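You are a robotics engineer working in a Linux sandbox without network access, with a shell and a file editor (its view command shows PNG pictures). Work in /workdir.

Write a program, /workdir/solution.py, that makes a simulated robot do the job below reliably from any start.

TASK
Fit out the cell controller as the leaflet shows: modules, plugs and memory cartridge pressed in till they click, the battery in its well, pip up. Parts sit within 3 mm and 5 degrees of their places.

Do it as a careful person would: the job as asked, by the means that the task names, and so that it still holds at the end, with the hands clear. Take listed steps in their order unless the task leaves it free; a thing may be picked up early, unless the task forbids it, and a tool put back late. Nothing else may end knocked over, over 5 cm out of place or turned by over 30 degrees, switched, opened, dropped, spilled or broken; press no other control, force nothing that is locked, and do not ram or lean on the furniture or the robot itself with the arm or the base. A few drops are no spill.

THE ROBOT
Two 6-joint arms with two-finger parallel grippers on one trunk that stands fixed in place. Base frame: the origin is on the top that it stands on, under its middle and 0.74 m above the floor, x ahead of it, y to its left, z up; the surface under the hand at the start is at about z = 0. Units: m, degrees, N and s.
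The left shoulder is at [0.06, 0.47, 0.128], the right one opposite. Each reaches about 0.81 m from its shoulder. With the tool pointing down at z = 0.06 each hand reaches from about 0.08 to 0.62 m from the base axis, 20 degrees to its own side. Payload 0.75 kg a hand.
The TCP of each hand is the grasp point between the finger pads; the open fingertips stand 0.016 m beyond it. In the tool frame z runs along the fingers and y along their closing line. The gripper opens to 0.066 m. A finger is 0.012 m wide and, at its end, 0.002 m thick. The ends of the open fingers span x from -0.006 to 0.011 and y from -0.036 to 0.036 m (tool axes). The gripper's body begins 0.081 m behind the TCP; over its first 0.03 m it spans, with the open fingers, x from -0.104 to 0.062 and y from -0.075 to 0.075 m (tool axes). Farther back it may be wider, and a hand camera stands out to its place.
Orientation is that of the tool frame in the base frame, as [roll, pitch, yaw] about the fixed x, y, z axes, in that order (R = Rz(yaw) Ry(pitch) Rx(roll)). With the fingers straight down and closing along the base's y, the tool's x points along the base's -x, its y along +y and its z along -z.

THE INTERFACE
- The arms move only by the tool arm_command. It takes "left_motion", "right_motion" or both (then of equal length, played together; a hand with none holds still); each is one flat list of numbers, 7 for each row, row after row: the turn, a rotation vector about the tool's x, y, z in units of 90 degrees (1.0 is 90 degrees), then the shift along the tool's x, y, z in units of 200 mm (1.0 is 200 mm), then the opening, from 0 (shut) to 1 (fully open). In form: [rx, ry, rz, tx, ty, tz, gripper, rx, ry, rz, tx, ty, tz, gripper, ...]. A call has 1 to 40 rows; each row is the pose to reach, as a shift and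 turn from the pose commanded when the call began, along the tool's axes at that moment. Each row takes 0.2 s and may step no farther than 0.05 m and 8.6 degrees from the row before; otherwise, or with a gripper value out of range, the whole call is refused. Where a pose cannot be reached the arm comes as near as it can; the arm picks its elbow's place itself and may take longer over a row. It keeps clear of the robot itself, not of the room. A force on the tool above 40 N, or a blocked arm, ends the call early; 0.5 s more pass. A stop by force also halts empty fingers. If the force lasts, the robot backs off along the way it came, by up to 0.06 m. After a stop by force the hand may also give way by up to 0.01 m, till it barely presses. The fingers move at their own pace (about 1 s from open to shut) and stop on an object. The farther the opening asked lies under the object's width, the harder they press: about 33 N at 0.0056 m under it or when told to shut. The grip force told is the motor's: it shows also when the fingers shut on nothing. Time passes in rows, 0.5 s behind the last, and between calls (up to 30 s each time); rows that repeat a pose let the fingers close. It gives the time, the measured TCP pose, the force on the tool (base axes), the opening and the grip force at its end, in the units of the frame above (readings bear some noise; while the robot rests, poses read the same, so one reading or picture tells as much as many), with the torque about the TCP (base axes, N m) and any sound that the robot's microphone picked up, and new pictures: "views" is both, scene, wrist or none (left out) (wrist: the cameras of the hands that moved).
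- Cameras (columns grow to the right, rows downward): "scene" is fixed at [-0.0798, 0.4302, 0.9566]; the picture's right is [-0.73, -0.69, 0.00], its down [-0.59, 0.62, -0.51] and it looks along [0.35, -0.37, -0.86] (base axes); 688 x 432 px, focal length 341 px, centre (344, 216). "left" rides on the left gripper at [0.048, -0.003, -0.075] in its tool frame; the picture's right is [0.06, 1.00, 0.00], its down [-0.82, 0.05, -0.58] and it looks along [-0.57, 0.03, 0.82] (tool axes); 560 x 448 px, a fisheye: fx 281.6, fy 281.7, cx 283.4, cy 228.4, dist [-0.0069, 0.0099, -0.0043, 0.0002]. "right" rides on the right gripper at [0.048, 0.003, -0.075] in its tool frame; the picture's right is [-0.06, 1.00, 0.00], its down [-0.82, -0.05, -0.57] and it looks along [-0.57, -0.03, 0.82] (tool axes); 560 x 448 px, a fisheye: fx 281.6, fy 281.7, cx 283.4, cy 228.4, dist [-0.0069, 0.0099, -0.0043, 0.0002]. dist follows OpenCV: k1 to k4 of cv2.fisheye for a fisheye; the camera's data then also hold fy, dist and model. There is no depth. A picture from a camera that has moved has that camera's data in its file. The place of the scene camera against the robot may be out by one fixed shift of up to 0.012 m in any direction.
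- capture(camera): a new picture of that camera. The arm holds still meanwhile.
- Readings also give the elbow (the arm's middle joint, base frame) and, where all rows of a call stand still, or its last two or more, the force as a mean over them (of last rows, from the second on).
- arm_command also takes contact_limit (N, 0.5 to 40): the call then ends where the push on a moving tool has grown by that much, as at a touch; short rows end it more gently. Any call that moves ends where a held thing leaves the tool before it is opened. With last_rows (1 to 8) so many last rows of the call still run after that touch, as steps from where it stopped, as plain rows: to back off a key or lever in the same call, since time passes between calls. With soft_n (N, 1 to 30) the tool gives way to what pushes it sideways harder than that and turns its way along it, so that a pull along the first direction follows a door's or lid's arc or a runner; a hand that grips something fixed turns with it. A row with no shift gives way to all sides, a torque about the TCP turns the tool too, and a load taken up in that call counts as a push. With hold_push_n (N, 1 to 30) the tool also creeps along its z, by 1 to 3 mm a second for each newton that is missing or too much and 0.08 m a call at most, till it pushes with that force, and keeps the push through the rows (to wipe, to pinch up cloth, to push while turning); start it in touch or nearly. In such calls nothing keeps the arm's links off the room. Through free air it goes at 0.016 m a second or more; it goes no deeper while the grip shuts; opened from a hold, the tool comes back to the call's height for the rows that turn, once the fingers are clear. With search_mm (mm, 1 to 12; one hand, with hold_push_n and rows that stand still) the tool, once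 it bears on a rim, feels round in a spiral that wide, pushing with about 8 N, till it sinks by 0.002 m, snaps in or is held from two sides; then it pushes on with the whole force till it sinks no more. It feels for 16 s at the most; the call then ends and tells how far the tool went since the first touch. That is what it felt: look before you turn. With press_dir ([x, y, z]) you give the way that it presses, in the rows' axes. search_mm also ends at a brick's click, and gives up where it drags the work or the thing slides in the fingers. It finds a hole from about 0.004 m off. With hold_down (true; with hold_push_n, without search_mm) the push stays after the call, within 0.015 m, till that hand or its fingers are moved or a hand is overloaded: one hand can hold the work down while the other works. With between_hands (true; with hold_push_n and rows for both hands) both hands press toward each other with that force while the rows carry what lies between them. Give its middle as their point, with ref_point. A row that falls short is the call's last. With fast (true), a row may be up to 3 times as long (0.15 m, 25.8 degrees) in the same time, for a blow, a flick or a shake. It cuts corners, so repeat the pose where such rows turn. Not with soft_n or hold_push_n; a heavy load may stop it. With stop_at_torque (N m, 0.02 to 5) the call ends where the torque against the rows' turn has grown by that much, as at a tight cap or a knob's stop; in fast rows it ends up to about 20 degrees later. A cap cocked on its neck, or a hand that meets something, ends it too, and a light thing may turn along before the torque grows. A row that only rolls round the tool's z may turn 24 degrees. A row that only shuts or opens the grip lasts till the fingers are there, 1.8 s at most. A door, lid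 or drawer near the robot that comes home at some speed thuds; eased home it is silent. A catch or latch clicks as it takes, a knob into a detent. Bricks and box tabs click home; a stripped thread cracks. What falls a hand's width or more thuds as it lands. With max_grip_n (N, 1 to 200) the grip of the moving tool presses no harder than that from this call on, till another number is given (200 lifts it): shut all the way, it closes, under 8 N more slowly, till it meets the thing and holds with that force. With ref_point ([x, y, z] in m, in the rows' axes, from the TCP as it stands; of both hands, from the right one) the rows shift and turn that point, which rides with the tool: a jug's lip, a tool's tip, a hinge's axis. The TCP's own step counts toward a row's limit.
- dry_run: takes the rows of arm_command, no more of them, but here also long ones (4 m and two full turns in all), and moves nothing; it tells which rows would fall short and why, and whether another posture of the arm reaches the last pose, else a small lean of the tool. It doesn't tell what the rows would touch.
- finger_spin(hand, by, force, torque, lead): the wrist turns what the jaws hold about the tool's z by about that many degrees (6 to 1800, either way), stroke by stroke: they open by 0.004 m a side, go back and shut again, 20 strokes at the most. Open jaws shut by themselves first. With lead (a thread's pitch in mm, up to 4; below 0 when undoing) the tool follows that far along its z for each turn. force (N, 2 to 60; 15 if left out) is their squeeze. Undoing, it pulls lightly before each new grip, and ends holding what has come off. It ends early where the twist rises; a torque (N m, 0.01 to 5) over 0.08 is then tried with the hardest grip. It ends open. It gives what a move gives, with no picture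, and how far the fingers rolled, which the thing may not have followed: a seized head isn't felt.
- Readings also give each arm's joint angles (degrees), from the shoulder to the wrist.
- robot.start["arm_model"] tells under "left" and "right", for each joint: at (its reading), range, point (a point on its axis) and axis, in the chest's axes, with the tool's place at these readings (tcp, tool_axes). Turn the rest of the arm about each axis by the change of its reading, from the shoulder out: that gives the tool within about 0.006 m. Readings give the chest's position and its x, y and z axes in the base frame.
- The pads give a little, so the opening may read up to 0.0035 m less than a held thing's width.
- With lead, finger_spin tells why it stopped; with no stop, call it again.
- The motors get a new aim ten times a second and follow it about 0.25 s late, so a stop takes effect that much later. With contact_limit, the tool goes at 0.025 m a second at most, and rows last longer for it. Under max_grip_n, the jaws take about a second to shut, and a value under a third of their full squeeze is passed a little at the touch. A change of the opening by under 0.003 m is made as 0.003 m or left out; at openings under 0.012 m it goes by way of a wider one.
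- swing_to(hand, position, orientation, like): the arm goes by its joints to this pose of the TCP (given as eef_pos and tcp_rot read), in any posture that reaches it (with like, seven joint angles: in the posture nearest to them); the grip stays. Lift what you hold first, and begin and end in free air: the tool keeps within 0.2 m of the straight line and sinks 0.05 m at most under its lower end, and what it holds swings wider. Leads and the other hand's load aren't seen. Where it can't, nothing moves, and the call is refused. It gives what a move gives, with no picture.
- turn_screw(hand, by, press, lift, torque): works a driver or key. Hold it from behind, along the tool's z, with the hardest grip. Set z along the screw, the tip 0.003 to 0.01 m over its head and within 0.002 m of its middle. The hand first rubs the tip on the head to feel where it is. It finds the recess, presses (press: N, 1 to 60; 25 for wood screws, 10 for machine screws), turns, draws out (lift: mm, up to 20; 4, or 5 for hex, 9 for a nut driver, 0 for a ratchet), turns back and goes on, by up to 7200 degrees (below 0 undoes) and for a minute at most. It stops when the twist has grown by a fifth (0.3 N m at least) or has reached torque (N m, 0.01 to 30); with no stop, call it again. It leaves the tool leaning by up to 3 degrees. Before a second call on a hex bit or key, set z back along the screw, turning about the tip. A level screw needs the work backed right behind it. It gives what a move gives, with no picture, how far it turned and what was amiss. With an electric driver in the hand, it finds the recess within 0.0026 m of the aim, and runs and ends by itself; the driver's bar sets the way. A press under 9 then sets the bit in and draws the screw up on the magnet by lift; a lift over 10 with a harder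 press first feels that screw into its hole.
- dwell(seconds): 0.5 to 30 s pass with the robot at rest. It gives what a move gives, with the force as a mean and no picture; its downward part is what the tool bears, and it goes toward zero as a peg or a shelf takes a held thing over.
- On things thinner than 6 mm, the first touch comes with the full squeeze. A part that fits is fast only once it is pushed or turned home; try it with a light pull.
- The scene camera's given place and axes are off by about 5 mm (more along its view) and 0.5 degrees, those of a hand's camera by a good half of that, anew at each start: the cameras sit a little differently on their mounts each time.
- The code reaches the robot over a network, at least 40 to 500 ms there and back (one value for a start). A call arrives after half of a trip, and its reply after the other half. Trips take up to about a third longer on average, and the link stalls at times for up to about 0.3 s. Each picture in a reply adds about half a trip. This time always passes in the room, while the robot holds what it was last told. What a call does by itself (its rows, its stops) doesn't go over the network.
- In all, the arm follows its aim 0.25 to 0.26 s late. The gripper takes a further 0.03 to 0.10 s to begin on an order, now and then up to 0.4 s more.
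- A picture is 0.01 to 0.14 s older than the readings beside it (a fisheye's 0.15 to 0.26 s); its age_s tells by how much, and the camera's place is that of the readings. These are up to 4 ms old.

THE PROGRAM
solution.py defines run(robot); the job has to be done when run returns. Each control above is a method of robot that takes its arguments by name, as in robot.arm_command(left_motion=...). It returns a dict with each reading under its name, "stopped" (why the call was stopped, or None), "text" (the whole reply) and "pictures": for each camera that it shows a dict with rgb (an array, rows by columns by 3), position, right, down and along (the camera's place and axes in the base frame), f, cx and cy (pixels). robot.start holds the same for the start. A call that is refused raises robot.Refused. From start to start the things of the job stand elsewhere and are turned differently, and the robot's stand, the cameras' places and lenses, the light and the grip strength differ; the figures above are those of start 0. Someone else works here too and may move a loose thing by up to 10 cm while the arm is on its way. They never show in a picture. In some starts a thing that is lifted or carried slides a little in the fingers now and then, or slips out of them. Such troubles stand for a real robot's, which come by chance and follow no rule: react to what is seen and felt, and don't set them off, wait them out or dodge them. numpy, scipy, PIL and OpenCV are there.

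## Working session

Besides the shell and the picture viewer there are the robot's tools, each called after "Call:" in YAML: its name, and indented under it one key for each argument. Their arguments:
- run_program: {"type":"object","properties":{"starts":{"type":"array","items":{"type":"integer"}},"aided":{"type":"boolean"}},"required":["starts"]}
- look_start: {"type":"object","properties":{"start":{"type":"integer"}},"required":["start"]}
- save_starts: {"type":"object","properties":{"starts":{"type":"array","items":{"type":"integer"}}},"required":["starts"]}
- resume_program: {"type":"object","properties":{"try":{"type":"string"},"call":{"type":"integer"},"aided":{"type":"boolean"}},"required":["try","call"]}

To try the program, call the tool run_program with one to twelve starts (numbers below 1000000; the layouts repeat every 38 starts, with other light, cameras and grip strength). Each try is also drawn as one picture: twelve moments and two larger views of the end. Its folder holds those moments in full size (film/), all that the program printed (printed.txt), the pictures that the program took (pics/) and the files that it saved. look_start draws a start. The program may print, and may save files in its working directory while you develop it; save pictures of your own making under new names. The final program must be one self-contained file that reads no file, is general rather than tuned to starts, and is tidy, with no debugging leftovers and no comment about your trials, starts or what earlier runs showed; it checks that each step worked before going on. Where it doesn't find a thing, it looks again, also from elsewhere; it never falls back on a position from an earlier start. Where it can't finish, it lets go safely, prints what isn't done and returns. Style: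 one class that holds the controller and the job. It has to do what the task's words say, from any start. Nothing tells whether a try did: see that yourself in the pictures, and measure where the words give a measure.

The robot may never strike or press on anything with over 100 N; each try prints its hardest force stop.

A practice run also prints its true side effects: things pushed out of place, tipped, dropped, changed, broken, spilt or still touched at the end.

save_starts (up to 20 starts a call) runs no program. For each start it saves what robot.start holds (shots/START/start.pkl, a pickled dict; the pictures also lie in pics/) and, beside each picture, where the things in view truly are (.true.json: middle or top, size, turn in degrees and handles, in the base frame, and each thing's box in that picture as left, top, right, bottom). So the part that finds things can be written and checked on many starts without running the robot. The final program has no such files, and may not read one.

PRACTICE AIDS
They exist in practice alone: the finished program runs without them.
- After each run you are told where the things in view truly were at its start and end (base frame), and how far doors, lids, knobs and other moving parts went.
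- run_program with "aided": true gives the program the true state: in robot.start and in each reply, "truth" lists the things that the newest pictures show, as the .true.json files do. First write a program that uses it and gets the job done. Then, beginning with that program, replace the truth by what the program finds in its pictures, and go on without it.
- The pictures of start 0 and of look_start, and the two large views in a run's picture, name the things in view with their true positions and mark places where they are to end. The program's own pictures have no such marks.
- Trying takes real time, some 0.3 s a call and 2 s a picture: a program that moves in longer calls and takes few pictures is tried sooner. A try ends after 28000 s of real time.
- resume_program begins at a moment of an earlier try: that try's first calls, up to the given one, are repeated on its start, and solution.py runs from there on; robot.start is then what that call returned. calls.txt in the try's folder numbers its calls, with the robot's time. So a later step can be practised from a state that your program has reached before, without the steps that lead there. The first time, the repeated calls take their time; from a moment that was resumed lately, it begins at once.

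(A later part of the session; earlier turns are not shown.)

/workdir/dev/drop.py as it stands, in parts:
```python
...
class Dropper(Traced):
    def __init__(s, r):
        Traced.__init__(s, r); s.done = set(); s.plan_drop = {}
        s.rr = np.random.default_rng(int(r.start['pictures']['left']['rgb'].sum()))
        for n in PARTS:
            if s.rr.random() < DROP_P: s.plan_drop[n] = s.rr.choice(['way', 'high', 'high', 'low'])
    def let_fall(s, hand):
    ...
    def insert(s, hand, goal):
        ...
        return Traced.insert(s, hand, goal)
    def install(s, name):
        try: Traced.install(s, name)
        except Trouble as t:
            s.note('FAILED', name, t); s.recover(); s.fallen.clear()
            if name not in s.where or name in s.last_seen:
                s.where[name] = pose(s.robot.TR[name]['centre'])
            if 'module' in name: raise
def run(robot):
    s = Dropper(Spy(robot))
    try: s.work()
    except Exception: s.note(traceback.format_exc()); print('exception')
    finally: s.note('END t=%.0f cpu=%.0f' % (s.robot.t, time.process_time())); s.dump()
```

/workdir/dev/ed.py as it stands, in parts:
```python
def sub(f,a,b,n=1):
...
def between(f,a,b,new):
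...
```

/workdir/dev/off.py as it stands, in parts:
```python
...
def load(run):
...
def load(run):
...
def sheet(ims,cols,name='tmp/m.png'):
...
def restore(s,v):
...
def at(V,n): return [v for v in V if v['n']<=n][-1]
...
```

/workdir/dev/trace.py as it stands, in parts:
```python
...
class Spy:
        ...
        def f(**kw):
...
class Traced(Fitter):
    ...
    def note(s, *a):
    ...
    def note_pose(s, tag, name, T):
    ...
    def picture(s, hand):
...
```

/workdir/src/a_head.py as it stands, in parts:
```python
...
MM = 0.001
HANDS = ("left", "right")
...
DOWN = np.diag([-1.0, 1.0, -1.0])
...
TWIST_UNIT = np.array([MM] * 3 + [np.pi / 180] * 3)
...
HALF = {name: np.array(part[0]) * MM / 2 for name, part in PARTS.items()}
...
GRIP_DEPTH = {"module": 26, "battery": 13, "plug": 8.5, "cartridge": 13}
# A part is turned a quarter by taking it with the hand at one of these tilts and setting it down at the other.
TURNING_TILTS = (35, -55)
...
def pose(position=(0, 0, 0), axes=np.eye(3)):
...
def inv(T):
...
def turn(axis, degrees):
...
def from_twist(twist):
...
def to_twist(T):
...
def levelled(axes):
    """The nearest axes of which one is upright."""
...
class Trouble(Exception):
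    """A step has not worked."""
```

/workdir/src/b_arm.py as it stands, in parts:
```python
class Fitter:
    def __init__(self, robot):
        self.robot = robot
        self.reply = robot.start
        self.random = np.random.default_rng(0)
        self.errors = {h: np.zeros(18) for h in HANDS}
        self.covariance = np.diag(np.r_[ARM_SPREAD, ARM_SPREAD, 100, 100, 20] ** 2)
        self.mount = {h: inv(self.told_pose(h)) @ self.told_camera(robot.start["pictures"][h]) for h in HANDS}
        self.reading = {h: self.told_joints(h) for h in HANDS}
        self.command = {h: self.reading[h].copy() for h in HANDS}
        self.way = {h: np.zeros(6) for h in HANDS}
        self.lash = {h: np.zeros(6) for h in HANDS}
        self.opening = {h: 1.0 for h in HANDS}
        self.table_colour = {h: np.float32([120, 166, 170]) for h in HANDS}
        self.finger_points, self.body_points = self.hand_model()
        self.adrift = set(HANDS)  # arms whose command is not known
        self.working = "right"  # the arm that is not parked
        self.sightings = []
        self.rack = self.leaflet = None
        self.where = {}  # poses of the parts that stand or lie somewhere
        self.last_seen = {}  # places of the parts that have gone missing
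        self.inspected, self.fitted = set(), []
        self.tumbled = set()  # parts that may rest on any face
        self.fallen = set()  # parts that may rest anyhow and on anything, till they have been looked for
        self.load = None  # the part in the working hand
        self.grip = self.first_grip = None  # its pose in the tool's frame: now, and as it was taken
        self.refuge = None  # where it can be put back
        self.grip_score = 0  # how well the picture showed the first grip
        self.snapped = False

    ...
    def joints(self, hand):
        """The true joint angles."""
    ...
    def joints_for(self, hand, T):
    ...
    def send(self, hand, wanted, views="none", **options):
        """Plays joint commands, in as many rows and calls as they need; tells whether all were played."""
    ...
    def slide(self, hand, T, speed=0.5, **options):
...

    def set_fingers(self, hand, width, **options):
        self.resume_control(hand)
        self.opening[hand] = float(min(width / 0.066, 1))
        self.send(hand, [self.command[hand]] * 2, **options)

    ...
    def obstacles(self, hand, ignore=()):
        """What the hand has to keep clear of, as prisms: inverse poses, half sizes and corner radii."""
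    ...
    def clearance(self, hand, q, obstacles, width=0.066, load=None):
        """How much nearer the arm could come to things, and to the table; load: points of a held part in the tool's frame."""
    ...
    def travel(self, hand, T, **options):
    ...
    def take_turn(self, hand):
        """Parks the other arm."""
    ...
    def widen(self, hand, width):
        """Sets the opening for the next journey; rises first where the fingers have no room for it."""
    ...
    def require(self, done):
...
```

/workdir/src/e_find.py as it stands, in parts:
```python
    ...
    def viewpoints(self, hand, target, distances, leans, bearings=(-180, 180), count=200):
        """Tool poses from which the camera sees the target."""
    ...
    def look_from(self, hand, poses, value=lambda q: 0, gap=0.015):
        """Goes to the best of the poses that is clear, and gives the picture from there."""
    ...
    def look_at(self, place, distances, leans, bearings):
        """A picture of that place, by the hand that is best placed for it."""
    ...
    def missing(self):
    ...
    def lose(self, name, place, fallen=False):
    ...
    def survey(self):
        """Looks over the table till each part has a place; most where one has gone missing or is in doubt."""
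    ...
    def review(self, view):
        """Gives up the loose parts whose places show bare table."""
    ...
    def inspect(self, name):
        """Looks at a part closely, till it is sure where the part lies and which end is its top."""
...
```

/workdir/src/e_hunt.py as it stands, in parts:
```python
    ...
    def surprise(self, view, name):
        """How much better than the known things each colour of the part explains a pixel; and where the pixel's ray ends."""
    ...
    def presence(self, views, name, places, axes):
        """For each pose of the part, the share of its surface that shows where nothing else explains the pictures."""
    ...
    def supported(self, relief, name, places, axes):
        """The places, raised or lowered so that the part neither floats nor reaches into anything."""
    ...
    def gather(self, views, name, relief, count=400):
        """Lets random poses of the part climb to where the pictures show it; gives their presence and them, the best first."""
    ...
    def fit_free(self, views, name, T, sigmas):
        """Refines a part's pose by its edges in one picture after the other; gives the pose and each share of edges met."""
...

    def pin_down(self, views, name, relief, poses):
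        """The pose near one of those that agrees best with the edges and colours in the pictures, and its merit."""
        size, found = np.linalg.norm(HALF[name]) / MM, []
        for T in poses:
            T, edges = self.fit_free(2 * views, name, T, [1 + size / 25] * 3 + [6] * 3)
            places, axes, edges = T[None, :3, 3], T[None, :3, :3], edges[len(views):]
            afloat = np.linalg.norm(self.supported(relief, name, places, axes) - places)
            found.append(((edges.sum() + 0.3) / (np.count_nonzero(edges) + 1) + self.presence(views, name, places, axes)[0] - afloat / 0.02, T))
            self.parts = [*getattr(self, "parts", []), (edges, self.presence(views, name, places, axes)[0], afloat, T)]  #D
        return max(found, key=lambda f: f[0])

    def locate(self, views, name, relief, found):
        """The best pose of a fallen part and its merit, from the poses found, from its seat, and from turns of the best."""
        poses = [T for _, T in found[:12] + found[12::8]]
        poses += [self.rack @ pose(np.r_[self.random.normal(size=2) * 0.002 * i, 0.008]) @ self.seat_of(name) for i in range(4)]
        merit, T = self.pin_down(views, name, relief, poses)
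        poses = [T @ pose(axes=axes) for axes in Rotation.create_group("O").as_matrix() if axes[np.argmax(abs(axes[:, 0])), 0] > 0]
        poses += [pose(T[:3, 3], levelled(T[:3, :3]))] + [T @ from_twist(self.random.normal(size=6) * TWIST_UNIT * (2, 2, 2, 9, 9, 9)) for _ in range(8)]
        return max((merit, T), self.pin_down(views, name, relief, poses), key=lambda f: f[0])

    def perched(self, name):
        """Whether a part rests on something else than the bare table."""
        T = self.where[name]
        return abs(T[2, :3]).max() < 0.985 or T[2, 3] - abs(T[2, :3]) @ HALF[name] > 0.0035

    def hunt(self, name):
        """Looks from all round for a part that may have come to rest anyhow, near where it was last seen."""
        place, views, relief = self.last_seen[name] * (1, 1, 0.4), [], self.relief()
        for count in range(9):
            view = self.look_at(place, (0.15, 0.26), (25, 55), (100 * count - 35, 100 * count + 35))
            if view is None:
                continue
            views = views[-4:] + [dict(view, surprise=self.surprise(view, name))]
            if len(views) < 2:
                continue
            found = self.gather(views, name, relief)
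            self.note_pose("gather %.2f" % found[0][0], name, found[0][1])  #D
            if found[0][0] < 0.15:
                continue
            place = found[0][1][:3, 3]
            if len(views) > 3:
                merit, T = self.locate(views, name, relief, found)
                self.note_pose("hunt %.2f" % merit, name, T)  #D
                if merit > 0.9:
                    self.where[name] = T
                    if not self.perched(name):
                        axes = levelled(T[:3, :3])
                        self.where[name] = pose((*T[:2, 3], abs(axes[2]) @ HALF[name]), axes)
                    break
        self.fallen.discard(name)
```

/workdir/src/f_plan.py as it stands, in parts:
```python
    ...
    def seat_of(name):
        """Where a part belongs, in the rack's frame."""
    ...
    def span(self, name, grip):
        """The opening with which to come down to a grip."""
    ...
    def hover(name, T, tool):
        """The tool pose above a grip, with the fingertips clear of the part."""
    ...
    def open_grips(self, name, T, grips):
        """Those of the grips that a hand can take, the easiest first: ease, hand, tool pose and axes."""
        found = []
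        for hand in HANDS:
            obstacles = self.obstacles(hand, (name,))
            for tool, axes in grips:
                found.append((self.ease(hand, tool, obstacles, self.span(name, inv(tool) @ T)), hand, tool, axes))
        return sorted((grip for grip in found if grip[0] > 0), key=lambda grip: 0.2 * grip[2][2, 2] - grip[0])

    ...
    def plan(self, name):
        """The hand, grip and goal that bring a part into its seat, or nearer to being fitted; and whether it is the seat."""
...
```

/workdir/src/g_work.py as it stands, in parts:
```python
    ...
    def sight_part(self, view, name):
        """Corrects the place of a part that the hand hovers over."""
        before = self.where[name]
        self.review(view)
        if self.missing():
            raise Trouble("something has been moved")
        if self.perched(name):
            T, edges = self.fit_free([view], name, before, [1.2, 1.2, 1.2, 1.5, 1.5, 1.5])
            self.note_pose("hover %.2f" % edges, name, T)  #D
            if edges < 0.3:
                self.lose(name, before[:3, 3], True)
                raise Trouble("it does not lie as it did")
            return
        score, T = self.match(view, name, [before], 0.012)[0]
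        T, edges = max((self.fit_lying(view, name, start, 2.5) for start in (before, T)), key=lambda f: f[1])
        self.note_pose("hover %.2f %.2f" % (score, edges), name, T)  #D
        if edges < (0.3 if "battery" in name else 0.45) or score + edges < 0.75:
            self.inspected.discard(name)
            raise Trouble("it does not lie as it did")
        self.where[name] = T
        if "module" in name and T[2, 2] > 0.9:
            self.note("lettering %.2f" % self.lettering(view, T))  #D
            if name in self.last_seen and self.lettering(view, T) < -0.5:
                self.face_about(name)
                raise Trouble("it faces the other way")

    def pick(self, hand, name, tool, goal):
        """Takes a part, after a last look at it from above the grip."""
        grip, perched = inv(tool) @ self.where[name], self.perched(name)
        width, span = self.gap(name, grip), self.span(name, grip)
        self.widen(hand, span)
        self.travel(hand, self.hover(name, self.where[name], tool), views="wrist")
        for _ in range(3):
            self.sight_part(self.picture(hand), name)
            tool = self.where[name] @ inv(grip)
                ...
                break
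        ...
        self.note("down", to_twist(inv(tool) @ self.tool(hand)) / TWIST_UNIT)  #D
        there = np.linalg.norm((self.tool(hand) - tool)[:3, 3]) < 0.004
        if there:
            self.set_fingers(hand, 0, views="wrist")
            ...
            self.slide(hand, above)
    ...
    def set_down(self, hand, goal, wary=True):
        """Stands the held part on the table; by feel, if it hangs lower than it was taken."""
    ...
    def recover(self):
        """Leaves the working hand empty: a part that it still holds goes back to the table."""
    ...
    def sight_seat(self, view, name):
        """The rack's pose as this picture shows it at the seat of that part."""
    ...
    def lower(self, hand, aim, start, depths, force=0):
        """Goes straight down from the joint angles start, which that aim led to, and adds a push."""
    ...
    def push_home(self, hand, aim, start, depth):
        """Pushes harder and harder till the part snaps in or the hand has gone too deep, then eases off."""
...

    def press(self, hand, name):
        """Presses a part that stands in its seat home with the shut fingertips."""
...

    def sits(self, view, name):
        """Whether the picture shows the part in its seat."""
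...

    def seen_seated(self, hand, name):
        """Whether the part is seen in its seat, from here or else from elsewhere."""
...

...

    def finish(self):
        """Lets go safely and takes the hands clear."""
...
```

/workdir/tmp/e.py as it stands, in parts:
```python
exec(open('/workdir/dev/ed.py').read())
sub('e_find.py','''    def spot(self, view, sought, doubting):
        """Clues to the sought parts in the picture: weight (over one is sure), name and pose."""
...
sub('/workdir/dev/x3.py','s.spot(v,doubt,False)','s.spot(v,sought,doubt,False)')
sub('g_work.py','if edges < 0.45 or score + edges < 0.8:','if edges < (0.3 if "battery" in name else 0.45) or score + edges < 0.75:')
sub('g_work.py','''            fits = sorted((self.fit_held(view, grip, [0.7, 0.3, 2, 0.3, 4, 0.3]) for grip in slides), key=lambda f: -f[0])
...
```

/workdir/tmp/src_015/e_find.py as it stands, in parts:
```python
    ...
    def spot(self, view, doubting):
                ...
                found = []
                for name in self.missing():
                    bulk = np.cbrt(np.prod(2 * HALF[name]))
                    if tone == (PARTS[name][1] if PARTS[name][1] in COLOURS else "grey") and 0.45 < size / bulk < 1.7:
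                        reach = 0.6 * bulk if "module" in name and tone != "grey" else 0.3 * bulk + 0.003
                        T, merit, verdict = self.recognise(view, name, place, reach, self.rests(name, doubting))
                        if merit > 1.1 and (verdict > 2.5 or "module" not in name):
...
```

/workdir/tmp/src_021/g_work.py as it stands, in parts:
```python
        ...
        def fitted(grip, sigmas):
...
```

```bash
cd /workdir && export OMP_NUM_THREADS=1 OPENBLAS_NUM_THREADS=1 && python3 dev/h5.py 183_0399 185_0479 185_0514 180_0355; sed -n '/^394 /,/^440 /p' runs/026_start183/log.txt | cut -c1-150 | head -40; sed -n '/^479 /,/^530 /p' runs/026_start185/log.txt | cut -c1-150 | head -5;  grep -A22 "^486 hunt" runs/026_start185/log.txt | cut -c1-170
```

```text
183_0399 analogue  d130 g0.55/  9 m0.88 (e0.38 p0.50) 2nd 0.86 err 12.5 tilt  93/ 90 XX 4s
185_0479 backup ba d 21 g0.67/  5 m1.27 (e0.64 p0.62) 2nd 1.27 err  1.3 tilt 116/116    5s
185_0514 backup ba d  4 g0.70/  6 m1.24 (e0.60 p0.64) 2nd 1.24 err  2.6 tilt 105/107    5s
180_0355 backup ba d 13 g0.62/  4 m1.24 (e0.67 p0.57) 2nd 1.23 err  2.9 tilt  96/ 85    5s
394    !! arm_command heard: thud | stopped in row 6 (right hand): the held thing left the tool; the commanded pose is now the measured one
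394 TROUBLE analogue module stopped in row 6 (right hand): the held thing left the tool; the commanded pose is now the measured one
395 lost analogue module [ 0.219 -0.082  0.156]
401 gather 0.29 analogue module err [17.1 -4.5 11.8] tilt 99/90 
403 gather 0.52 analogue module err [ 9.3 -0.4 -0.7] tilt 76/90 
405 gather 0.65 analogue module err [9.2 2.3 0.8] tilt 90/90 
405 hunt 1.18 analogue module err [ 6.3  1.3 -1. ] tilt 89/90 
408 inspect 1.54 6.6 analogue module err [6.9 0.2 0. ] tilt 90/90 
410 PLAN analogue module left tilt -0 [0.144 0.023] [ 0.169 -0.079  0.013] 0 False
411 hover 0.82 0.72 analogue module err [6.9 0.5 0. ] tilt 90/90 
412 hover 0.84 0.75 analogue module err [7.1 0.6 0. ] tilt 90/90 
413 down [ 0.72 -0.65 -3.99  0.42 -0.01 -0.18]
415 TROUBLE analogue module the grip has missed
415 lost yellow terminal plug [ 0.383 -0.287  0.007]
415 lost blue terminal plug [0.174 0.004 0.007]
415 lost green terminal plug [ 0.26  -0.196  0.007]
415 lost memory cartridge [0.421 0.184 0.006]
415 lost orange supply plug [0.26  0.265 0.007]
415 lost red terminal plug [ 0.461 -0.101  0.007]
415 lost backup battery [0.245 0.222 0.012]
415 lost safety module [ 0.352 -0.17   0.013]
415 lost analogue module [0.144 0.024 0.013]
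417 survey 0 doubt ['memory cartridge', 'blue terminal plug'] missing ['memory cartridge']
419 survey 1 doubt [] missing []
419 spot analogue module err [7.1 0.5 0. ] tilt 90/90 
419 spot safety module err [ 4.4 -2.3  0. ] tilt 90/90 
419 spot backup battery err [ 8.6 -1.2 -0.5] tilt 0/0 
419 spot orange supply plug err [ 8.8 -1.5  0. ] tilt 90/90 
419 spot memory cartridge err [ 7.3 -3.   0. ] tilt 90/90 
419 spot blue terminal plug err [ 6.8 -1.2  0. ] tilt 90/90 
419 spot red terminal plug err [ 6.6 -3.6  0. ] tilt 90/90 
419 spot green terminal plug err [ 4.  -1.1  0. ] tilt 90/90 
419 spot yellow terminal plug err [ 3.4 -3.3  0. ] tilt 90/90 
421 inspect 1.53 6.7 analogue module err [ 7.3 -0.3  0. ] tilt 90/90 
423 PLAN analogue module left tilt -20 [0.144 0.023] [ 0.145 -0.059  0.013] 0 False
424 hover 0.82 0.91 analogue module err [6.7 0.9 0. ] tilt 90/90 
425 hover 0.82 0.92 analogue module err [ 5.1 -0.   0. ] tilt 90/90 
426 down [-2.88  1.7  -3.29 -0.24 -0.21  0.23]
428 TROUBLE analogue module the grip has missed
430 inspect 1.34 5.4 analogue module err [ 7.3 -0.   0. ] tilt 90/90 
486 hunt 1.36 backup battery err [-4.1  0.3  1.1] tilt 65/116 
488 PLAN backup battery right tilt 0 [0.233 0.023] [0.072 0.111 0.007] 0 False
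489 hover 0.49 backup battery err [-3.8  0.7  2.2] tilt 64/116 
490 down [-0.81 -0.47 -0.88  0.14  0.08  0.1 ]
491 shut 0.0109 0.014
491 closed 0.50 [-0.03  0.68 -1.01]
492    !! arm_command stopped in row 3 (right hand): the held thing left the tool; the commanded pose is now the measured one
492 TROUBLE backup battery stopped in row 3 (right hand): the held thing left the tool; the commanded pose is now the measured one
493 lost backup battery [0.232 0.029 0.125]
499 gather 0.68 backup battery err [-3.5  2.1  1.3] tilt 128/126 
501 gather 0.71 backup battery err [-3.2  1.2  0.3] tilt 128/126 
503 gather 0.70 backup battery err [-2.9  1.4 -0.2] tilt 56/126 
503 hunt 1.44 backup battery err [-4.   1.4  1.3] tilt 51/126 
505 PLAN backup battery right tilt 0 [0.232 0.024] [0.335 0.008 0.007] 0 False
506 hover 0.75 backup battery err [-4.   1.1  0.6] tilt 51/126 
507 down [ 0.23  1.31 -1.57  0.06 -0.01 -0.1 ]
508 shut 0.0109 0.014
508 closed 0.55 [-0.11  -0.419 -0.427]
509    !! arm_command stopped in row 3 (right hand): the held thing left the tool; the commanded pose is now the measured one
509 TROUBLE backup battery stopped in row 3 (right hand): the held thing left the tool; the commanded pose is now the measured one
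509 lost memory cartridge [0.337 0.351 0.006]
509 lost yellow terminal plug [ 0.223 -0.478  0.007]
509 lost orange supply plug [ 0.101 -0.006  0.007]
```

View /workdir/tmp/m.png

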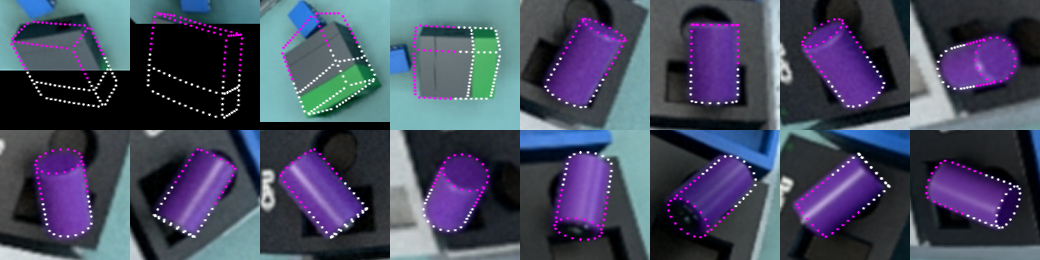

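```bash
cd /workdir && export OMP_NUM_THREADS=1 OPENBLAS_NUM_THREADS=1 && grep -h "down\|PLAN" runs/026_start183/log.txt | awk '$1>405' | cut -c1-120; cat > dev/h6.py <<'EOF'
exec(open('/workdir/dev/off.py').read())
s,V=load('runs/026_start183')
for n in (412,413,425,426):
    name,kw,r=s.D['log'][n-1]; print(n,name,r['left_force'],r['left_eef_pos'],r['left_joint angles'],[l for l in r['text'].split('\n') if not l.startswith(('left_','right_','chest','t:','truth'))][:3])
ims=[]
for n in (412,425):
    v=restore(s,at(V,n)); ims.append(v['rgb'])
    print(s.clearance('left',s.joints('left'),s.obstacles('left',('analogue module',))), s.errors['left'][12:])
sheet(ims,2)
EOF
python3 dev/h6.py
```

```text
410 PLAN analogue module left tilt -0 [0.144 0.023] [ 0.169 -0.079  0.013] 0 False
413 down [ 0.72 -0.65 -3.99  0.42 -0.01 -0.18]
423 PLAN analogue module left tilt -20 [0.144 0.023] [ 0.145 -0.059  0.013] 0 False
426 down [-2.88  1.7  -3.29 -0.24 -0.21  0.23]
432 PLAN analogue module left tilt 0 [0.144 0.023] [ 0.163 -0.087  0.013] 0 False
437 down [ 0.93 -1.8  -4.71  0.59 -0.03  0.06]
443 PLAN analogue module left tilt -0 [0.144 0.023] [ 0.176 -0.084  0.013] 0 False
445 down [ 0.42 -1.35 -4.2   0.36  0.33  0.15]
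461 PLAN analogue module left tilt -20 [0.144 0.024] [ 0.177 -0.052  0.013] 0 False
463 down [-3.22  1.53 -3.26 -0.52 -0.3   0.23]
469 PLAN analogue module left tilt -20 [0.144 0.023] [ 0.165 -0.106  0.013] 0 False
471 down [-1.8   1.06 -4.24 -0.45 -0.1   0.35]
477 PLAN analogue module left tilt -20 [0.144 0.023] [0.117 0.071 0.013] 0 False
479 down [-1.54  1.86 -3.85 -0.4  -0.3   0.22]
495 PLAN analogue module left tilt -0 [0.144 0.023] [ 0.179 -0.058  0.013] 0 False
497 down [-1.13 -1.07 -4.57  0.34 -0.02  0.07]
412 arm_command [0.7, -4.5, 2.8] [0.1441, 0.0333, 0.062] [77.6, 24.0, 0.0, 88.9, 3.6, 69.5, 73.2] ["left joints allow a turn about the tool's z of: [240.0, -100.0]"]
413 arm_command [0.2, -1.2, 4.1] [0.1451, 0.0331, 0.0249] [77.6, 27.1, 0.0, 91.5, 3.4, 63.7, 73.5] ["left joints allow a turn about the tool's z of: [240.0, -100.0]"]
425 arm_command [2.1, -3.7, 2.2] [0.1426, 0.0296, 0.0655] [69.9, 29.6, 0.0, 82.2, 22.0, 80.3, -120.3] ["left joints allow a turn about the tool's z of: [50.0, -290.0]"]
426 arm_command [1.4, -2.1, 3.6] [0.1392, 0.0275, 0.0303] [70.3, 32.6, 0.0, 84.5, 22.6, 75.1, -121.8] ["left joints allow a turn about the tool's z of: [50.0, -290.0]"]
(np.float64(0.034140802904647966), np.float64(0.043875677621695086)) [-0.105 -0.059 -0.524 -0.001 -0.032 -0.   ]
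(np.float64(0.04652349493887698), np.float64(0.041293615172891734)) [-0.105 -0.059 -0.524 -0.001 -0.032 -0.   ]
```

View /workdir/tmp/m.png

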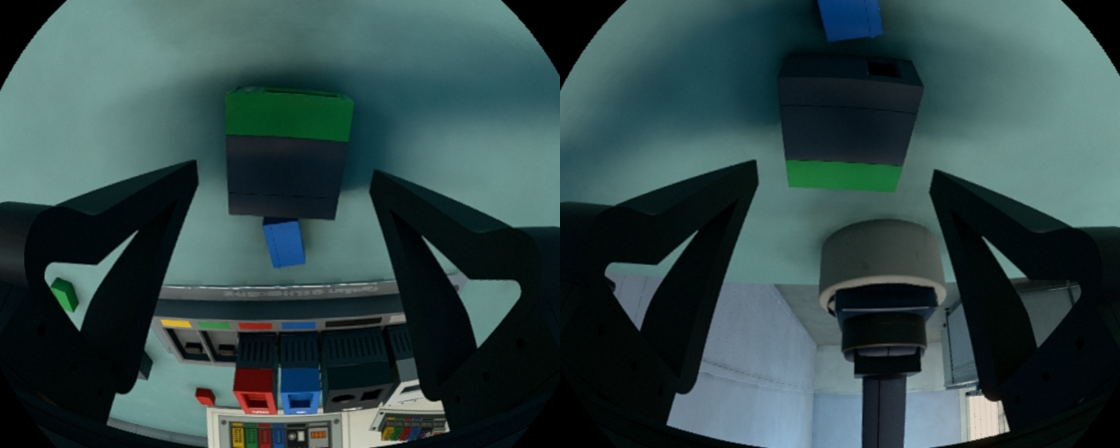

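```bash
cd /workdir && python3 - <<'EOF'
import glob,re,numpy as np
for p in ('024','025','026'):
  for r in sorted(glob.glob('runs/%s*'%p)):
    a=np.array([list(map(float,re.search(r'\[(.*?)\]',l).group(1).split()))[:3] for l in open(r+'/log.txt') if ' down ' in l])
    n=np.linalg.norm(a,axis=1); print(r[-3:],'%.1f/%.1f/%.1f'%(np.median(a[:,2]),np.percentile(n,80),n.max()),end=' | ')
print()
for r in sorted(glob.glob('runs/02[56]*')):
    a=np.array([float(l.split()[-1]) for l in open(r+'/log.txt') if ' set ' in l]); print(r[-3:],'%.1f/%.1f'%(np.median(a),a.max()),end=' | ')
EOF
grep -B3 -h "in the way" runs/026*/log.txt | cut -c1-140 | head -24
```

```text
t76 -0.4/1.3/2.0 | t78 -0.3/1.7/2.9 | t79 -0.3/0.9/1.1 | t80 0.1/1.7/2.5 | t82 0.2/1.1/2.5 | t83 0.5/1.5/2.3 | t85 -0.3/1.2/1.5 | t86 -0.1/1.4/1.7 | t87 -0.1/1.5/2.7 | t88 0.1/1.0/2.1 | t89 -0.5/1.2/3.4 | t90 -0.3/1.6/2.0 | 129 -0.3/2.0/2.9 | 130 -0.2/1.3/1.8 | 131 -0.3/1.4/2.2 | 132 -0.4/1.1/1.7 | 133 0.1/1.3/2.2 | 134 -0.1/1.8/3.2 | 135 -0.2/1.5/2.6 | 137 -0.3/1.6/2.6 | 138 -0.2/1.4/2.6 | 139 -0.2/1.4/2.2 | 140 -0.4/1.4/2.1 | 141 -0.2/1.4/1.8 | 180 0.0/1.7/2.1 | 181 -0.4/2.4/20.7 | 182 -0.2/0.9/1.4 | 183 -0.6/4.6/5.7 | 184 -0.2/0.9/26.2 | 185 -0.4/1.9/2.4 | 
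129 2.0/2.8 | 130 1.9/4.0 | 131 2.3/3.0 | 132 2.0/2.7 | 133 1.9/3.2 | 134 2.2/6.0 | 135 2.2/3.3 | 137 2.3/4.1 | 138 2.0/3.3 | 139 2.0/3.1 | 140 1.9/2.6 | 141 2.3/3.7 | 180 2.4/10.7 | 181 2.4/55.1 | 182 2.2/4.1 | 183 2.6/7.7 | 184 2.2/2.5 | 185 2.1/5.9 | 572 grip 0.45 0.00 [ 1.  -0.6 14.6] err [3.4 1.2 0.7] tilt 84/12
573 grip 0.37 -0.16 [ 1.  -0.7 14.5] err [1.9 3.6 1.5] tilt 90/23
574 set 0.0 [-6.41  0.34 -8.63  0.53 -0.73  0.08] lag 10.7
575 TROUBLE memory cartridge something is in the way
--
285 grip 0.42 0.01 [ 1.3 -0.3 14. ] err [ 1.  31.4 32.8] tilt 94/5
286 grip 0.43 -0.02 [ 1.3 -0.4 13.7] err [-139.3   21.3   -2.9] tilt 91/14
287 set 0.0 [  5.36   1.89 -31.81  -1.54   2.18  -0.55] lag 31.5
288 TROUBLE input module something is in the way
--
433 grip 0.67 0.00 [ 3.  -0.8  6.9] err [-2.   2.  -0.6] tilt 1/0
434    !! arm_command stops so far: 1, the hardest at 46 N | stopped in row 8 (right hand): the force on the tool passed its limit at 46 N (
434 set 0.0 [ 20.28  -6.61 -51.24   3.99   0.36  -0.65] lag 55.1
436 TROUBLE output module something is in the way
--
516 grip 0.65 0.03 [ 0.2 -0.3 15.5] err [-2.6  1.2 -0.2] tilt 3/2
517    !! arm_command stops so far: 3, the hardest at 46 N | stopped in row 11 (right hand): the force on the tool passed its limit at 40 N 
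517 set 0.0 [-19.01   8.3  -54.22  -5.87  -3.76   1.34] lag 54.2
519 TROUBLE output module something is in the way
```

```bash
cd /workdir && export OMP_NUM_THREADS=1 OPENBLAS_NUM_THREADS=1 && python3 - <<'EOF'
exec(open('/workdir/dev/ed.py').read())
between('e_hunt.py','''    def pin_down(''','''    def perched(''','''    def pin_down(self, views, name, relief, poses):
        """The pose near one of those that agrees best with the pictures: its merit, the share of it that edges give, and it."""
        size, found = np.linalg.norm(HALF[name]) / MM, []
        for T in poses:
            T, scores = self.fit_free(2 * views, name, T, [1 + size / 25] * 3 + [6] * 3)
            places, axes, scores = T[None, :3, 3], T[None, :3, :3], scores[len(views):]
            afloat = np.linalg.norm(self.supported(relief, name, places, axes) - places)
            edges = (scores.sum() + 0.3) / (np.count_nonzero(scores) + 1) - afloat / 0.02
            found.append((edges + self.presence(views, name, places, axes)[0], edges, T))
        return max(found, key=lambda f: f[0])

    def locate(self, views, name, relief, found):
        """What pin_down gives for the poses found and for the part's seat, and then for turns of the best."""
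        seat = self.rack @ self.seat_of(name)
        poses = [T for _, T in found[:12] + found[12::8]]
        poses += [pose(np.r_[self.random.normal(size=2) * 0.002 * i, 0.008]) @ seat for i in range(4)]
        best = self.pin_down(views, name, relief, poses)
        T = best[2]
        poses = [T @ pose(axes=axes) for axes in Rotation.create_group("O").as_matrix() if axes[:, 0].sum() > 0]
        poses += [T @ from_twist(self.random.normal(size=6) * TWIST_UNIT * (2, 2, 2, 9, 9, 9)) for _ in range(8)]
        merit, edges, T = max(best, self.pin_down(views, name, relief, poses + [pose(T[:3, 3], levelled(T[:3, :3]))]), key=lambda f: f[0])
        alike = [T @ pose(axes=turn(axis, 180)) for axis in (Z, X, Y)[:1 if "module" in name else 3]]
        return merit, edges, max([T] + alike, key=lambda U: np.sum(U[:3, :3] * seat[:3, :3] * (1, 1, 2)))

''')
between('e_hunt.py','''    def hunt(''',None,'''    def hunt(self, name):
        """Looks from all round for a part that may have come to rest anyhow, near where it was last seen."""
        place, views, relief = self.last_seen[name] * (1, 1, 0.4), [], self.relief()
        for count in range(10):
            view = self.look_at(place, (0.15, 0.24), (25, 55), (100 * count - 35, 100 * count + 35))
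            if view is None:
                continue
            self.review(view)
            views = views[-4:] + [dict(view, surprise=self.surprise(view, name))]
            found = self.gather(views, name, relief)
            self.note_pose("gather %.2f" % found[0][0], name, found[0][1])  #D
            if found[0][0] > 0.15:
                place = found[0][1][:3, 3]
            elif count > 4:
                place = self.last_seen[name] * (1, 1, 0) + 0.08 * turn(Z, 137 * count)[:, 0]
            if len(views) > 3:
                merit, edges, T = self.locate(views, name, relief, found)
                self.note_pose("hunt %.2f %.2f" % (merit, edges), name, T)  #D
                if edges > 0.6 - 0.008 * count and merit > max(edges + 0.04, 1.2 - 0.11 * count):
                    self.where[name] = T
                    if not self.perched(name):
                        axes = levelled(T[:3, :3])
                        self.where[name] = pose((*T[:2, 3], abs(axes[2]) @ HALF[name]), axes)
                    break
        self.fallen.discard(name)
''')
sub('e_find.py','''        if self.missing():
            raise Trouble("not found: " + ", ".join(self.missing()))
''','''        for name in self.missing():
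            self.lose(name, self.last_seen.get(name, self.rack[:3, 3]), True)
        if self.missing():
            raise Trouble("not found: " + ", ".join(self.missing()))
''')
sub('b_arm.py','''    def set_fingers(''','''    def catch_up(self, hand, T):
        """Makes up for the little that the soft joints have fallen short of a pose; tells whether the hand is there."""
        if 0.0015 < np.linalg.norm((self.tool(hand) - T)[:3, 3]) < 0.007:
            self.send(hand, [self.command[hand] + self.joints_for(hand, T) - self.joints(hand)] * 2)
        return np.linalg.norm((self.tool(hand) - T)[:3, 3]) < 0.0045

    def set_fingers(''')
sub('g_work.py','''        there = np.linalg.norm((self.tool(hand) - tool)[:3, 3]) < 0.004
''','''        there = self.catch_up(hand, tool)
        self.note("caught", to_twist(inv(tool) @ self.tool(hand)) / TWIST_UNIT)  #D
''')
sub('g_work.py','''        self.widen(hand, span)
        self.travel(hand, self.hover(name''','''        self.tried.append((hand, tool))
        self.widen(hand, span)
        self.travel(hand, self.hover(name''')
sub('f_plan.py','''                found.append((self.ease(hand, tool, obstacles, self.span(name, inv(tool) @ T)), hand, tool, axes))
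''','''                failures = sum(side == hand and np.allclose(old, tool, atol=0.2) and np.allclose(old[:, 3], tool[:, 3], atol=0.012)
                               for side, old in self.tried)
                ease = self.ease(hand, tool, obstacles, self.span(name, inv(tool) @ T))
                found.append((ease * 0.6 ** failures, hand, tool, axes))
''')
sub('b_arm.py','''        self.load = None  # the part''','''        self.tried = []  # the grips that were tried on the part in work: hand and tool pose
        self.load = None  # the part''')
between('g_work.py','''    def press(self''','''    def sits(''','''    def in_seat(self, name):
        """Whether a part stands in its seat so that a push will take it home."""
        T = inv(self.rack @ self.seat_of(name)) @ self.where[name]
        return "battery" not in name and np.all(abs(T[:3, 3]) < (0.003, 0.0035, 0.0105)) and np.diag(T).min() > 0.988

    def press(self, name):
        """Presses a part that stands in its seat home with the shut fingertips."""
        spot = HALF[name] * Z + PRESSING_SPOTS.get(name, (0, 0, -8) if "module" in name else (0, 0, 0)) * np.array(MM)
        tools = [pose(spot) @ pose(axes=turn(Z, yaw) @ DOWN) @ pose((-0.002, 0, -0.0165)) for yaw in range(0, 360, 90)]
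        seat = self.rack @ self.seat_of(name)
        hand, tool = max(((hand, tool) for hand in HANDS for tool in tools), key=lambda way: 0.2 * (way[0] == self.working) + self.ease(
            way[0], seat @ way[1], self.obstacles(way[0], (name,)), 0, room=1e-6))
        self.take_turn(hand)
        self.travel(hand, pose(0.045 * Z) @ seat @ tool, views="wrist")
        tool = self.sight_seat(self.picture(hand), name) @ self.seat_of(name) @ tool
        self.set_fingers(hand, 0)
        self.require(self.slide(hand, pose(0.032 * Z) @ tool))
        self.require(self.slide(hand, pose(0.022 * Z) @ tool, 0.2))
        start, depth = self.joints(hand), self.tool(hand)[2, 3] - tool[2, 3]
        self.snapped = False
        self.lower(hand, start, start, np.linspace(0, depth, 10))
        self.push_home(hand, start, start, depth)
        self.require(self.slide(hand, pose(0.045 * Z) @ tool))
        self.set_fingers(hand, 0.066, views="wrist")
        self.where[name] = seat

''')
between('g_work.py','''    def seen_seated(''','''    def finish(''','''    def seen_seated(self, name):
        """Whether the part is seen in its seat, from here or else from elsewhere."""
        hand, target = self.working, (self.rack @ self.seat_of(name))[:3, 3]
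        views = (self.look_from(hand, self.viewpoints(hand, target, (0.14, 0.18), (10, 40))) if count else self.picture(hand)
                 for count in range(4))
        return any(self.sits(view, name) for view in views if view)

    # ---------------------------------------------------------------- the job

    def advance(self, name, may_press):
        """Takes the next step with a part; tells whether that has brought it home."""
        if self.load:
            self.recover()
        for other in sorted(self.fallen):
            self.hunt(other)
        if self.missing():
            self.survey()
        if may_press and self.in_seat(name):
            self.note("PRESS", name)  #D
            self.snapped = False
        elif name in self.inspected or self.perched(name):
            hand, tool, goal, fitting = self.plan(name)
            self.note("PLAN", name, hand, "tilt %.0f" % np.degrees(np.arcsin(tool[2, 0])), self.where[name][:2, 3], goal[:3, 3], round(goal[2, 2]), fitting)  #D
            self.pick(hand, name, tool, goal)
            if not fitting:
                self.set_down(hand, goal)
                return False
            self.insert(hand, goal)
        else:
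            self.inspect(name)
            return False
        if not self.snapped and "battery" not in name:
            self.press(name)
        self.sits(self.picture(self.working), name)  #D
        if self.snapped or self.seen_seated(name):
            return True
        self.lose(name, self.where[name][:3, 3], True)
        raise Trouble("it has not gone home")

    def install(self, name):
        """Brings one part into its seat, by way of as many grips as it takes."""
        self.tried, troubles, may_press = [], 0, True
        for _ in range(60):
            try:
                if self.advance(name, may_press):
                    self.fitted.append(name)
                    self.note_pose("DONE", name, self.where[name])  #D
                    return
            except Trouble as trouble:
                self.note("TROUBLE", name, trouble)  #D
                may_press = "not gone home" not in str(trouble)
                troubles += 5 if "not found" in str(trouble) else 0 if self.load else 1
                if troubles > 12:
                    raise
                if troubles % 3 == 0 and not self.load and not self.fallen:
                    for other in set(self.where) - set(self.fitted):
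                        self.lose(other, self.where[other][:3, 3], self.perched(other))
        raise Trouble("it cannot be brought to its seat")

''')
sub('a_head.py','''# A part is turned a quarter''','''# Where fingertips can press near the middle of a top with sockets, in mm; on other modules it is the socket's floor.
PRESSING_SPOTS = {"power module": (0, 7, 0), "processor module": (3, 9, 0)}
# A part is turned a quarter''')
EOF
sed -i 's/^DROP_P = .*/DROP_P = 0.55/' dev/drop.py
python3 - <<'EOF'
t=open('/workdir/dev/drop.py').read()
t=t[:t.index("    def install(")]+t[t.index("def run("):]
t=t.replace("['way', 'high', 'high', 'low']","['way', 'way', 'high', 'high', 'low', 'low']")
open('/workdir/dev/drop.py','w').write(t)
EOF
cat > dev/sd.sh <<'EOF'
#!/bin/bash
cd /workdir/runs
for d in $1*; do echo "== $d $(grep -c DONE $d/log.txt) done $(tail -1 $d/log.txt)"; grep -h "DROP\| hunt \|PRESS\|TROUBLE\|Error\|stops so far" $d/log.txt | grep -v "dropped$" | sed 's/ module//; s/ terminal plug//; s/ supply plug//; s/backup //; s/memory //; s/err //; s/stopped in row.*left the tool.*/SLIP/; s/!! arm.*hardest at \([0-9]*\).*/STOP \1/; s/TROUBLE/T/; s/\(DROP [a-z]* [a-z]*\).*/\1/; s/  */ /g; s/it has //' | cut -c1-62 | awk '{k=$2 $5; if (k!=p || $2!="hunt") {if (last!="") printf "%s | ", last}; last=$0; p=k} END {print last}'; done
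EOF
chmod +x dev/sd.sh; dev/build.sh dev/drop.py
```

```text
1962 solution.py
```

Call:
run_program:
  starts: [181,182,183,184,185,186]
  aided: true

```text
start 181: the program ran to its end; ended at 2727 s after 1133 calls; force stops 1, the hardest at 40 N; side effects: none; picture: runs/027_start181/film.png
truly, at the start (base frame, m): backup battery middle [0.393, 0.066, 0.013], turned -91.0 degrees; power module middle [0.353, 0.331, 0.022], turned 45.0 degrees; processor module middle [0.338, 0.235, 0.022], turned 108.0 degrees; input module middle [0.466, 0.466, 0.013], turned 41.0 degrees; output module middle [0.4, -0.191, 0.013], turned 164.0 degrees; analogue module middle [0.25, -0.417, 0.013], turned 67.0 degrees; safety module middle [0.428, -0.046, 0.013], turned 86.0 degrees; blue terminal plug middle [0.317, -0.264, 0.007], turned -158.0 degrees; red terminal plug middle [0.172, -0.026, 0.007], turned -55.0 degrees; green terminal plug middle [0.37, -0.409, 0.007], turned -26.0 degrees; yellow terminal plug middle [0.309, -0.336, 0.007], turned -114.0 degrees; orange supply plug middle [0.306, 0.437, 0.007], turned -71.0 degrees; memory cartridge middle [0.177, 0.195, 0.006], turned 121.0 degrees; leaflet middle [0.604, 0.066, 0.133], turned -96.0 degrees
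truly, at the end (base frame, m): backup battery middle [0.288, 0.058, 0.075], turned -145.0 degrees; power module middle [0.295, 0.117, 0.041], turned -90.0 degrees; processor module middle [0.295, 0.068, 0.041], turned -90.0 degrees; input module middle [0.295, 0.027, 0.041], turned -90.0 degrees; output module middle [0.295, -0.003, 0.041], turned -90.0 degrees; analogue module middle [0.295, -0.034, 0.041], turned -90.0 degrees; safety module middle [0.295, -0.065, 0.041], turned -90.0 degrees; blue terminal plug middle [0.289, 0.027, 0.073], turned -90.0 degrees; red terminal plug middle [0.289, -0.003, 0.072], turned -90.0 degrees; green terminal plug middle [0.289, -0.034, 0.072], turned -90.0 degrees; yellow terminal plug middle [0.289, -0.065, 0.072], turned -90.0 degrees; orange supply plug middle [0.287, 0.117, 0.072], turned -90.0 degrees; memory cartridge middle [0.289, 0.078, 0.076], turned -90.0 degrees
All parts are fitted.

start 182: the program ran to its end; ended at 1450 s after 581 calls; force stops 0; side effects: none; picture: runs/027_start182/film.png
truly, at the start (base frame, m): backup battery middle [0.399, -0.014, 0.013], turned 144.0 degrees; power module middle [0.08, 0.243, 0.022], turned 79.0 degrees; processor module middle [0.213, 0.443, 0.022], turned 34.0 degrees; input module middle [0.123, 0.01, 0.013], turned -93.0 degrees; output module middle [0.443, 0.069, 0.013], turned -21.0 degrees; analogue module middle [0.206, -0.182, 0.013], turned -107.0 degrees; safety module middle [0.398, -0.081, 0.013], turned 113.0 degrees; blue terminal plug middle [0.324, -0.154, 0.007], turned 171.0 degrees; red terminal plug middle [0.178, -0.352, 0.007], turned -55.0 degrees; green terminal plug middle [0.443, -0.393, 0.007], turned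 -75.0 degrees; yellow terminal plug middle [0.414, -0.19, 0.007], turned 101.0 degrees; orange supply plug middle [0.469, 0.168, 0.007], turned 107.0 degrees; memory cartridge middle [0.19, 0.116, 0.006], turned 153.0 degrees; leaflet middle [0.616, 0.03, 0.133], turned -96.0 degrees
truly, at the end (base frame, m): backup battery middle [0.507, 0.092, 0.007], turned -152.0 degrees; power module middle [0.295, 0.116, 0.041], turned -90.0 degrees; processor module middle [0.295, 0.067, 0.041], turned -90.0 degrees; input module middle [0.295, 0.027, 0.041], turned -90.0 degrees; output module middle [0.295, -0.003, 0.041], turned -90.0 degrees; analogue module middle [0.295, -0.033, 0.042], turned -90.0 degrees; safety module middle [0.295, -0.066, 0.041], turned -90.0 degrees; blue terminal plug middle [0.324, -0.154, 0.007], turned 171.0 degrees; red terminal plug middle [0.178, -0.352, 0.007], turned -55.0 degrees; green terminal plug middle [0.443, -0.393, 0.007], turned -75.0 degrees; yellow terminal plug middle [0.414, -0.19, 0.007], turned 101.0 degrees; orange supply plug middle [0.469, 0.168, 0.007], turned 107.0 degrees; memory cartridge middle [0.19, 0.116, 0.006], turned 153.0 degrees
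Stopped, since no grip is free.
Not fitted: backup battery, orange supply plug, memory cartridge, blue terminal plug, red terminal plug, green terminal plug, yellow terminal plug

start 183: the program ran to its end; ended at 579 s after 193 calls; force stops 0; side effects: none; picture: runs/027_start183/film.png
truly, at the start (base frame, m): backup battery middle [0.235, 0.224, 0.013], turned -127.0 degrees; power module middle [0.426, -0.017, 0.022], turned -8.0 degrees; processor module middle [0.066, 0.104, 0.022], turned -71.0 degrees; input module middle [0.296, 0.387, 0.013], turned 92.0 degrees; output module middle [0.273, -0.272, 0.013], turned 171.0 degrees; analogue module middle [0.447, -0.373, 0.013], turned -132.0 degrees; safety module middle [0.348, -0.168, 0.013], turned 7.0 degrees; blue terminal plug middle [0.167, 0.004, 0.007], turned 67.0 degrees; red terminal plug middle [0.457, -0.097, 0.007], turned 89.0 degrees; green terminal plug middle [0.256, -0.195, 0.007], turned 72.0 degrees; yellow terminal plug middle [0.38, -0.284, 0.007], turned -164.0 degrees; orange supply plug middle [0.25, 0.268, 0.007], turned -3.0 degrees; memory cartridge middle [0.415, 0.184, 0.006], turned 176.0 degrees; leaflet middle [0.599, 0.103, 0.133], turned -88.0 degrees
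truly, at the end (base frame, m): backup battery middle [0.235, 0.224, 0.013], turned -127.0 degrees; power module middle [0.295, 0.11, 0.049], turned -92.0 degrees; processor module middle [0.066, 0.104, 0.022], turned -71.0 degrees; input module middle [0.296, 0.387, 0.013], turned 92.0 degrees; output module middle [0.273, -0.272, 0.013], turned 171.0 degrees; analogue module middle [0.447, -0.373, 0.013], turned -132.0 degrees; safety module middle [0.348, -0.168, 0.013], turned 7.0 degrees; blue terminal plug middle [0.167, 0.004, 0.007], turned 67.0 degrees; red terminal plug middle [0.457, -0.097, 0.007], turned 89.0 degrees; green terminal plug middle [0.256, -0.195, 0.007], turned 72.0 degrees; yellow terminal plug middle [0.38, -0.284, 0.007], turned -164.0 degrees; orange supply plug middle [0.25, 0.268, 0.007], turned -3.0 degrees; memory cartridge middle [0.415, 0.184, 0.006], turned 176.0 degrees
Stopped, since there is no clear way.
Not fitted: power module, processor module, input module, output module, analogue module, safety module, backup battery, orange supply plug, memory cartridge, blue terminal plug, red terminal plug, green terminal plug, yellow terminal plug

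start 184: the program ran to its end; ended at 2166 s after 961 calls; force stops 1, the hardest at 41 N; side effects: none; picture: runs/027_start184/film.png
truly, at the start (base frame, m): backup battery middle [0.103, 0.137, 0.013], turned 20.0 degrees; power module middle [0.305, 0.183, 0.022], turned 51.0 degrees; processor module middle [0.409, 0.23, 0.022], turned -7.0 degrees; input module middle [0.101, 0.27, 0.013], turned 150.0 degrees; output module middle [0.033, -0.111, 0.013], turned -14.0 degrees; analogue module middle [0.211, -0.395, 0.013], turned -89.0 degrees; safety module middle [0.452, -0.397, 0.013], turned -54.0 degrees; blue terminal plug middle [0.367, -0.095, 0.007], turned -108.0 degrees; red terminal plug middle [0.082, -0.002, 0.007], turned 9.0 degrees; green terminal plug middle [0.133, -0.203, 0.007], turned 104.0 degrees; yellow terminal plug middle [0.316, -0.043, 0.007], turned 71.0 degrees; orange supply plug middle [0.313, 0.341, 0.007], turned 179.0 degrees; memory cartridge middle [0.333, 0.051, 0.006], turned -53.0 degrees; leaflet middle [0.555, -0.096, 0.133], turned -101.0 degrees
truly, at the end (base frame, m): backup battery middle [0.238, 0.009, 0.075], turned 20.0 degrees; power module middle [0.245, 0.066, 0.041], turned -90.0 degrees; processor module middle [0.245, 0.018, 0.041], turned -90.0 degrees; input module middle [0.245, -0.022, 0.041], turned -90.0 degrees; output module middle [0.245, -0.054, 0.041], turned -90.0 degrees; analogue module middle [0.245, -0.084, 0.041], turned -90.0 degrees; safety module middle [0.245, -0.116, 0.041], turned -90.0 degrees; blue terminal plug middle [0.239, -0.021, 0.073], turned -90.0 degrees; red terminal plug middle [0.239, -0.054, 0.072], turned -90.0 degrees;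 green terminal plug middle [0.239, -0.085, 0.072], turned -89.0 degrees; yellow terminal plug middle [0.239, -0.116, 0.072], turned -90.0 degrees; orange supply plug middle [0.236, 0.066, 0.076], turned -90.0 degrees; memory cartridge middle [0.238, 0.029, 0.075], turned -91.0 degrees
All parts are fitted.

start 185: the program ran to its end; ended at 2440 s after 949 calls; force stops 1, the hardest at 40 N; side effects: none; picture: runs/027_start185/film.png
truly, at the start (base frame, m): backup battery middle [0.158, 0.243, 0.013], turned -7.0 degrees; power module middle [0.328, 0.416, 0.022], turned 52.0 degrees; processor module middle [0.235, 0.185, 0.022], turned -70.0 degrees; input module middle [0.048, 0.281, 0.013], turned 34.0 degrees; output module middle [0.253, -0.337, 0.013], turned -138.0 degrees; analogue module middle [0.104, -0.103, 0.013], turned 158.0 degrees; safety module middle [0.464, -0.17, 0.013], turned -18.0 degrees; blue terminal plug middle [0.338, -0.095, 0.007], turned 121.0 degrees; red terminal plug middle [0.372, -0.261, 0.007], turned -139.0 degrees; green terminal plug middle [0.096, -0.221, 0.007], turned -98.0 degrees; yellow terminal plug middle [0.219, -0.48, 0.007], turned 127.0 degrees; orange supply plug middle [0.105, -0.005, 0.007], turned 98.0 degrees; memory cartridge middle [0.345, 0.346, 0.006], turned -116.0 degrees; leaflet middle [0.547, 0.037, 0.133], turned -74.0 degrees
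truly, at the end (base frame, m): backup battery middle [0.238, 0.007, 0.075], turned -9.0 degrees; power module middle [0.245, 0.067, 0.041], turned -90.0 degrees; processor module middle [0.245, 0.017, 0.041], turned -90.0 degrees; input module middle [0.245, -0.023, 0.041], turned -91.0 degrees; output module middle [0.245, -0.053, 0.041], turned -91.0 degrees; analogue module middle [0.245, -0.083, 0.042], turned -90.0 degrees; safety module middle [0.245, -0.115, 0.041], turned -89.0 degrees; blue terminal plug middle [0.239, -0.022, 0.072], turned -90.0 degrees; red terminal plug middle [0.239, -0.053, 0.072], turned -90.0 degrees; green terminal plug middle [0.239, -0.081, 0.073], turned -90.0 degrees; yellow terminal plug middle [0.239, -0.116, 0.072], turned -90.0 degrees; orange supply plug middle [0.237, 0.067, 0.072], turned -90.0 degrees; memory cartridge middle [0.238, 0.027, 0.075], turned -90.0 degrees
All parts are fitted.

start 186: the program ran to its end; ended at 1981 s after 791 calls; force stops 0; side effects: none; picture: runs/027_start186/film.png
truly, at the start (base frame, m): backup battery middle [0.461, 0.336, 0.013], turned -105.0 degrees; power module middle [0.211, 0.38, 0.022], turned -161.0 degrees; processor module middle [0.424, -0.068, 0.022], turned -103.0 degrees; input module middle [0.146, 0.07, 0.013], turned 107.0 degrees; output module middle [0.142, -0.055, 0.013], turned -162.0 degrees; analogue module middle [0.461, -0.248, 0.013], turned 33.0 degrees; safety module middle [0.261, -0.369, 0.013], turned -83.0 degrees; blue terminal plug middle [0.216, -0.078, 0.007], turned -140.0 degrees; red terminal plug middle [0.204, -0.23, 0.007], turned 150.0 degrees; green terminal plug middle [0.33, -0.184, 0.007], turned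 52.0 degrees; yellow terminal plug middle [0.447, 0.04, 0.007], turned -64.0 degrees; orange supply plug middle [0.387, 0.266, 0.007], turned 180.0 degrees; memory cartridge middle [0.457, 0.132, 0.006], turned 54.0 degrees; leaflet middle [0.611, 0.089, 0.133], turned -92.0 degrees
truly, at the end (base frame, m): backup battery middle [0.288, 0.057, 0.075], turned -43.0 degrees; power module middle [0.295, 0.117, 0.041], turned -90.0 degrees; processor module middle [0.295, 0.067, 0.041], turned -90.0 degrees; input module middle [0.295, 0.028, 0.041], turned -90.0 degrees; output module middle [0.295, -0.004, 0.041], turned -90.0 degrees; analogue module middle [0.295, -0.035, 0.041], turned -90.0 degrees; safety module middle [0.295, -0.065, 0.041], turned -90.0 degrees; blue terminal plug middle [0.289, 0.027, 0.072], turned -90.0 degrees; red terminal plug middle [0.289, -0.003, 0.072], turned -90.0 degrees; green terminal plug middle [0.289, -0.035, 0.072], turned -90.0 degrees; yellow terminal plug middle [0.289, -0.065, 0.072], turned -90.0 degrees; orange supply plug middle [0.287, 0.117, 0.072], turned -90.0 degrees; memory cartridge middle [0.288, 0.077, 0.075], turned -90.0 degrees
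All parts are fitted.
```

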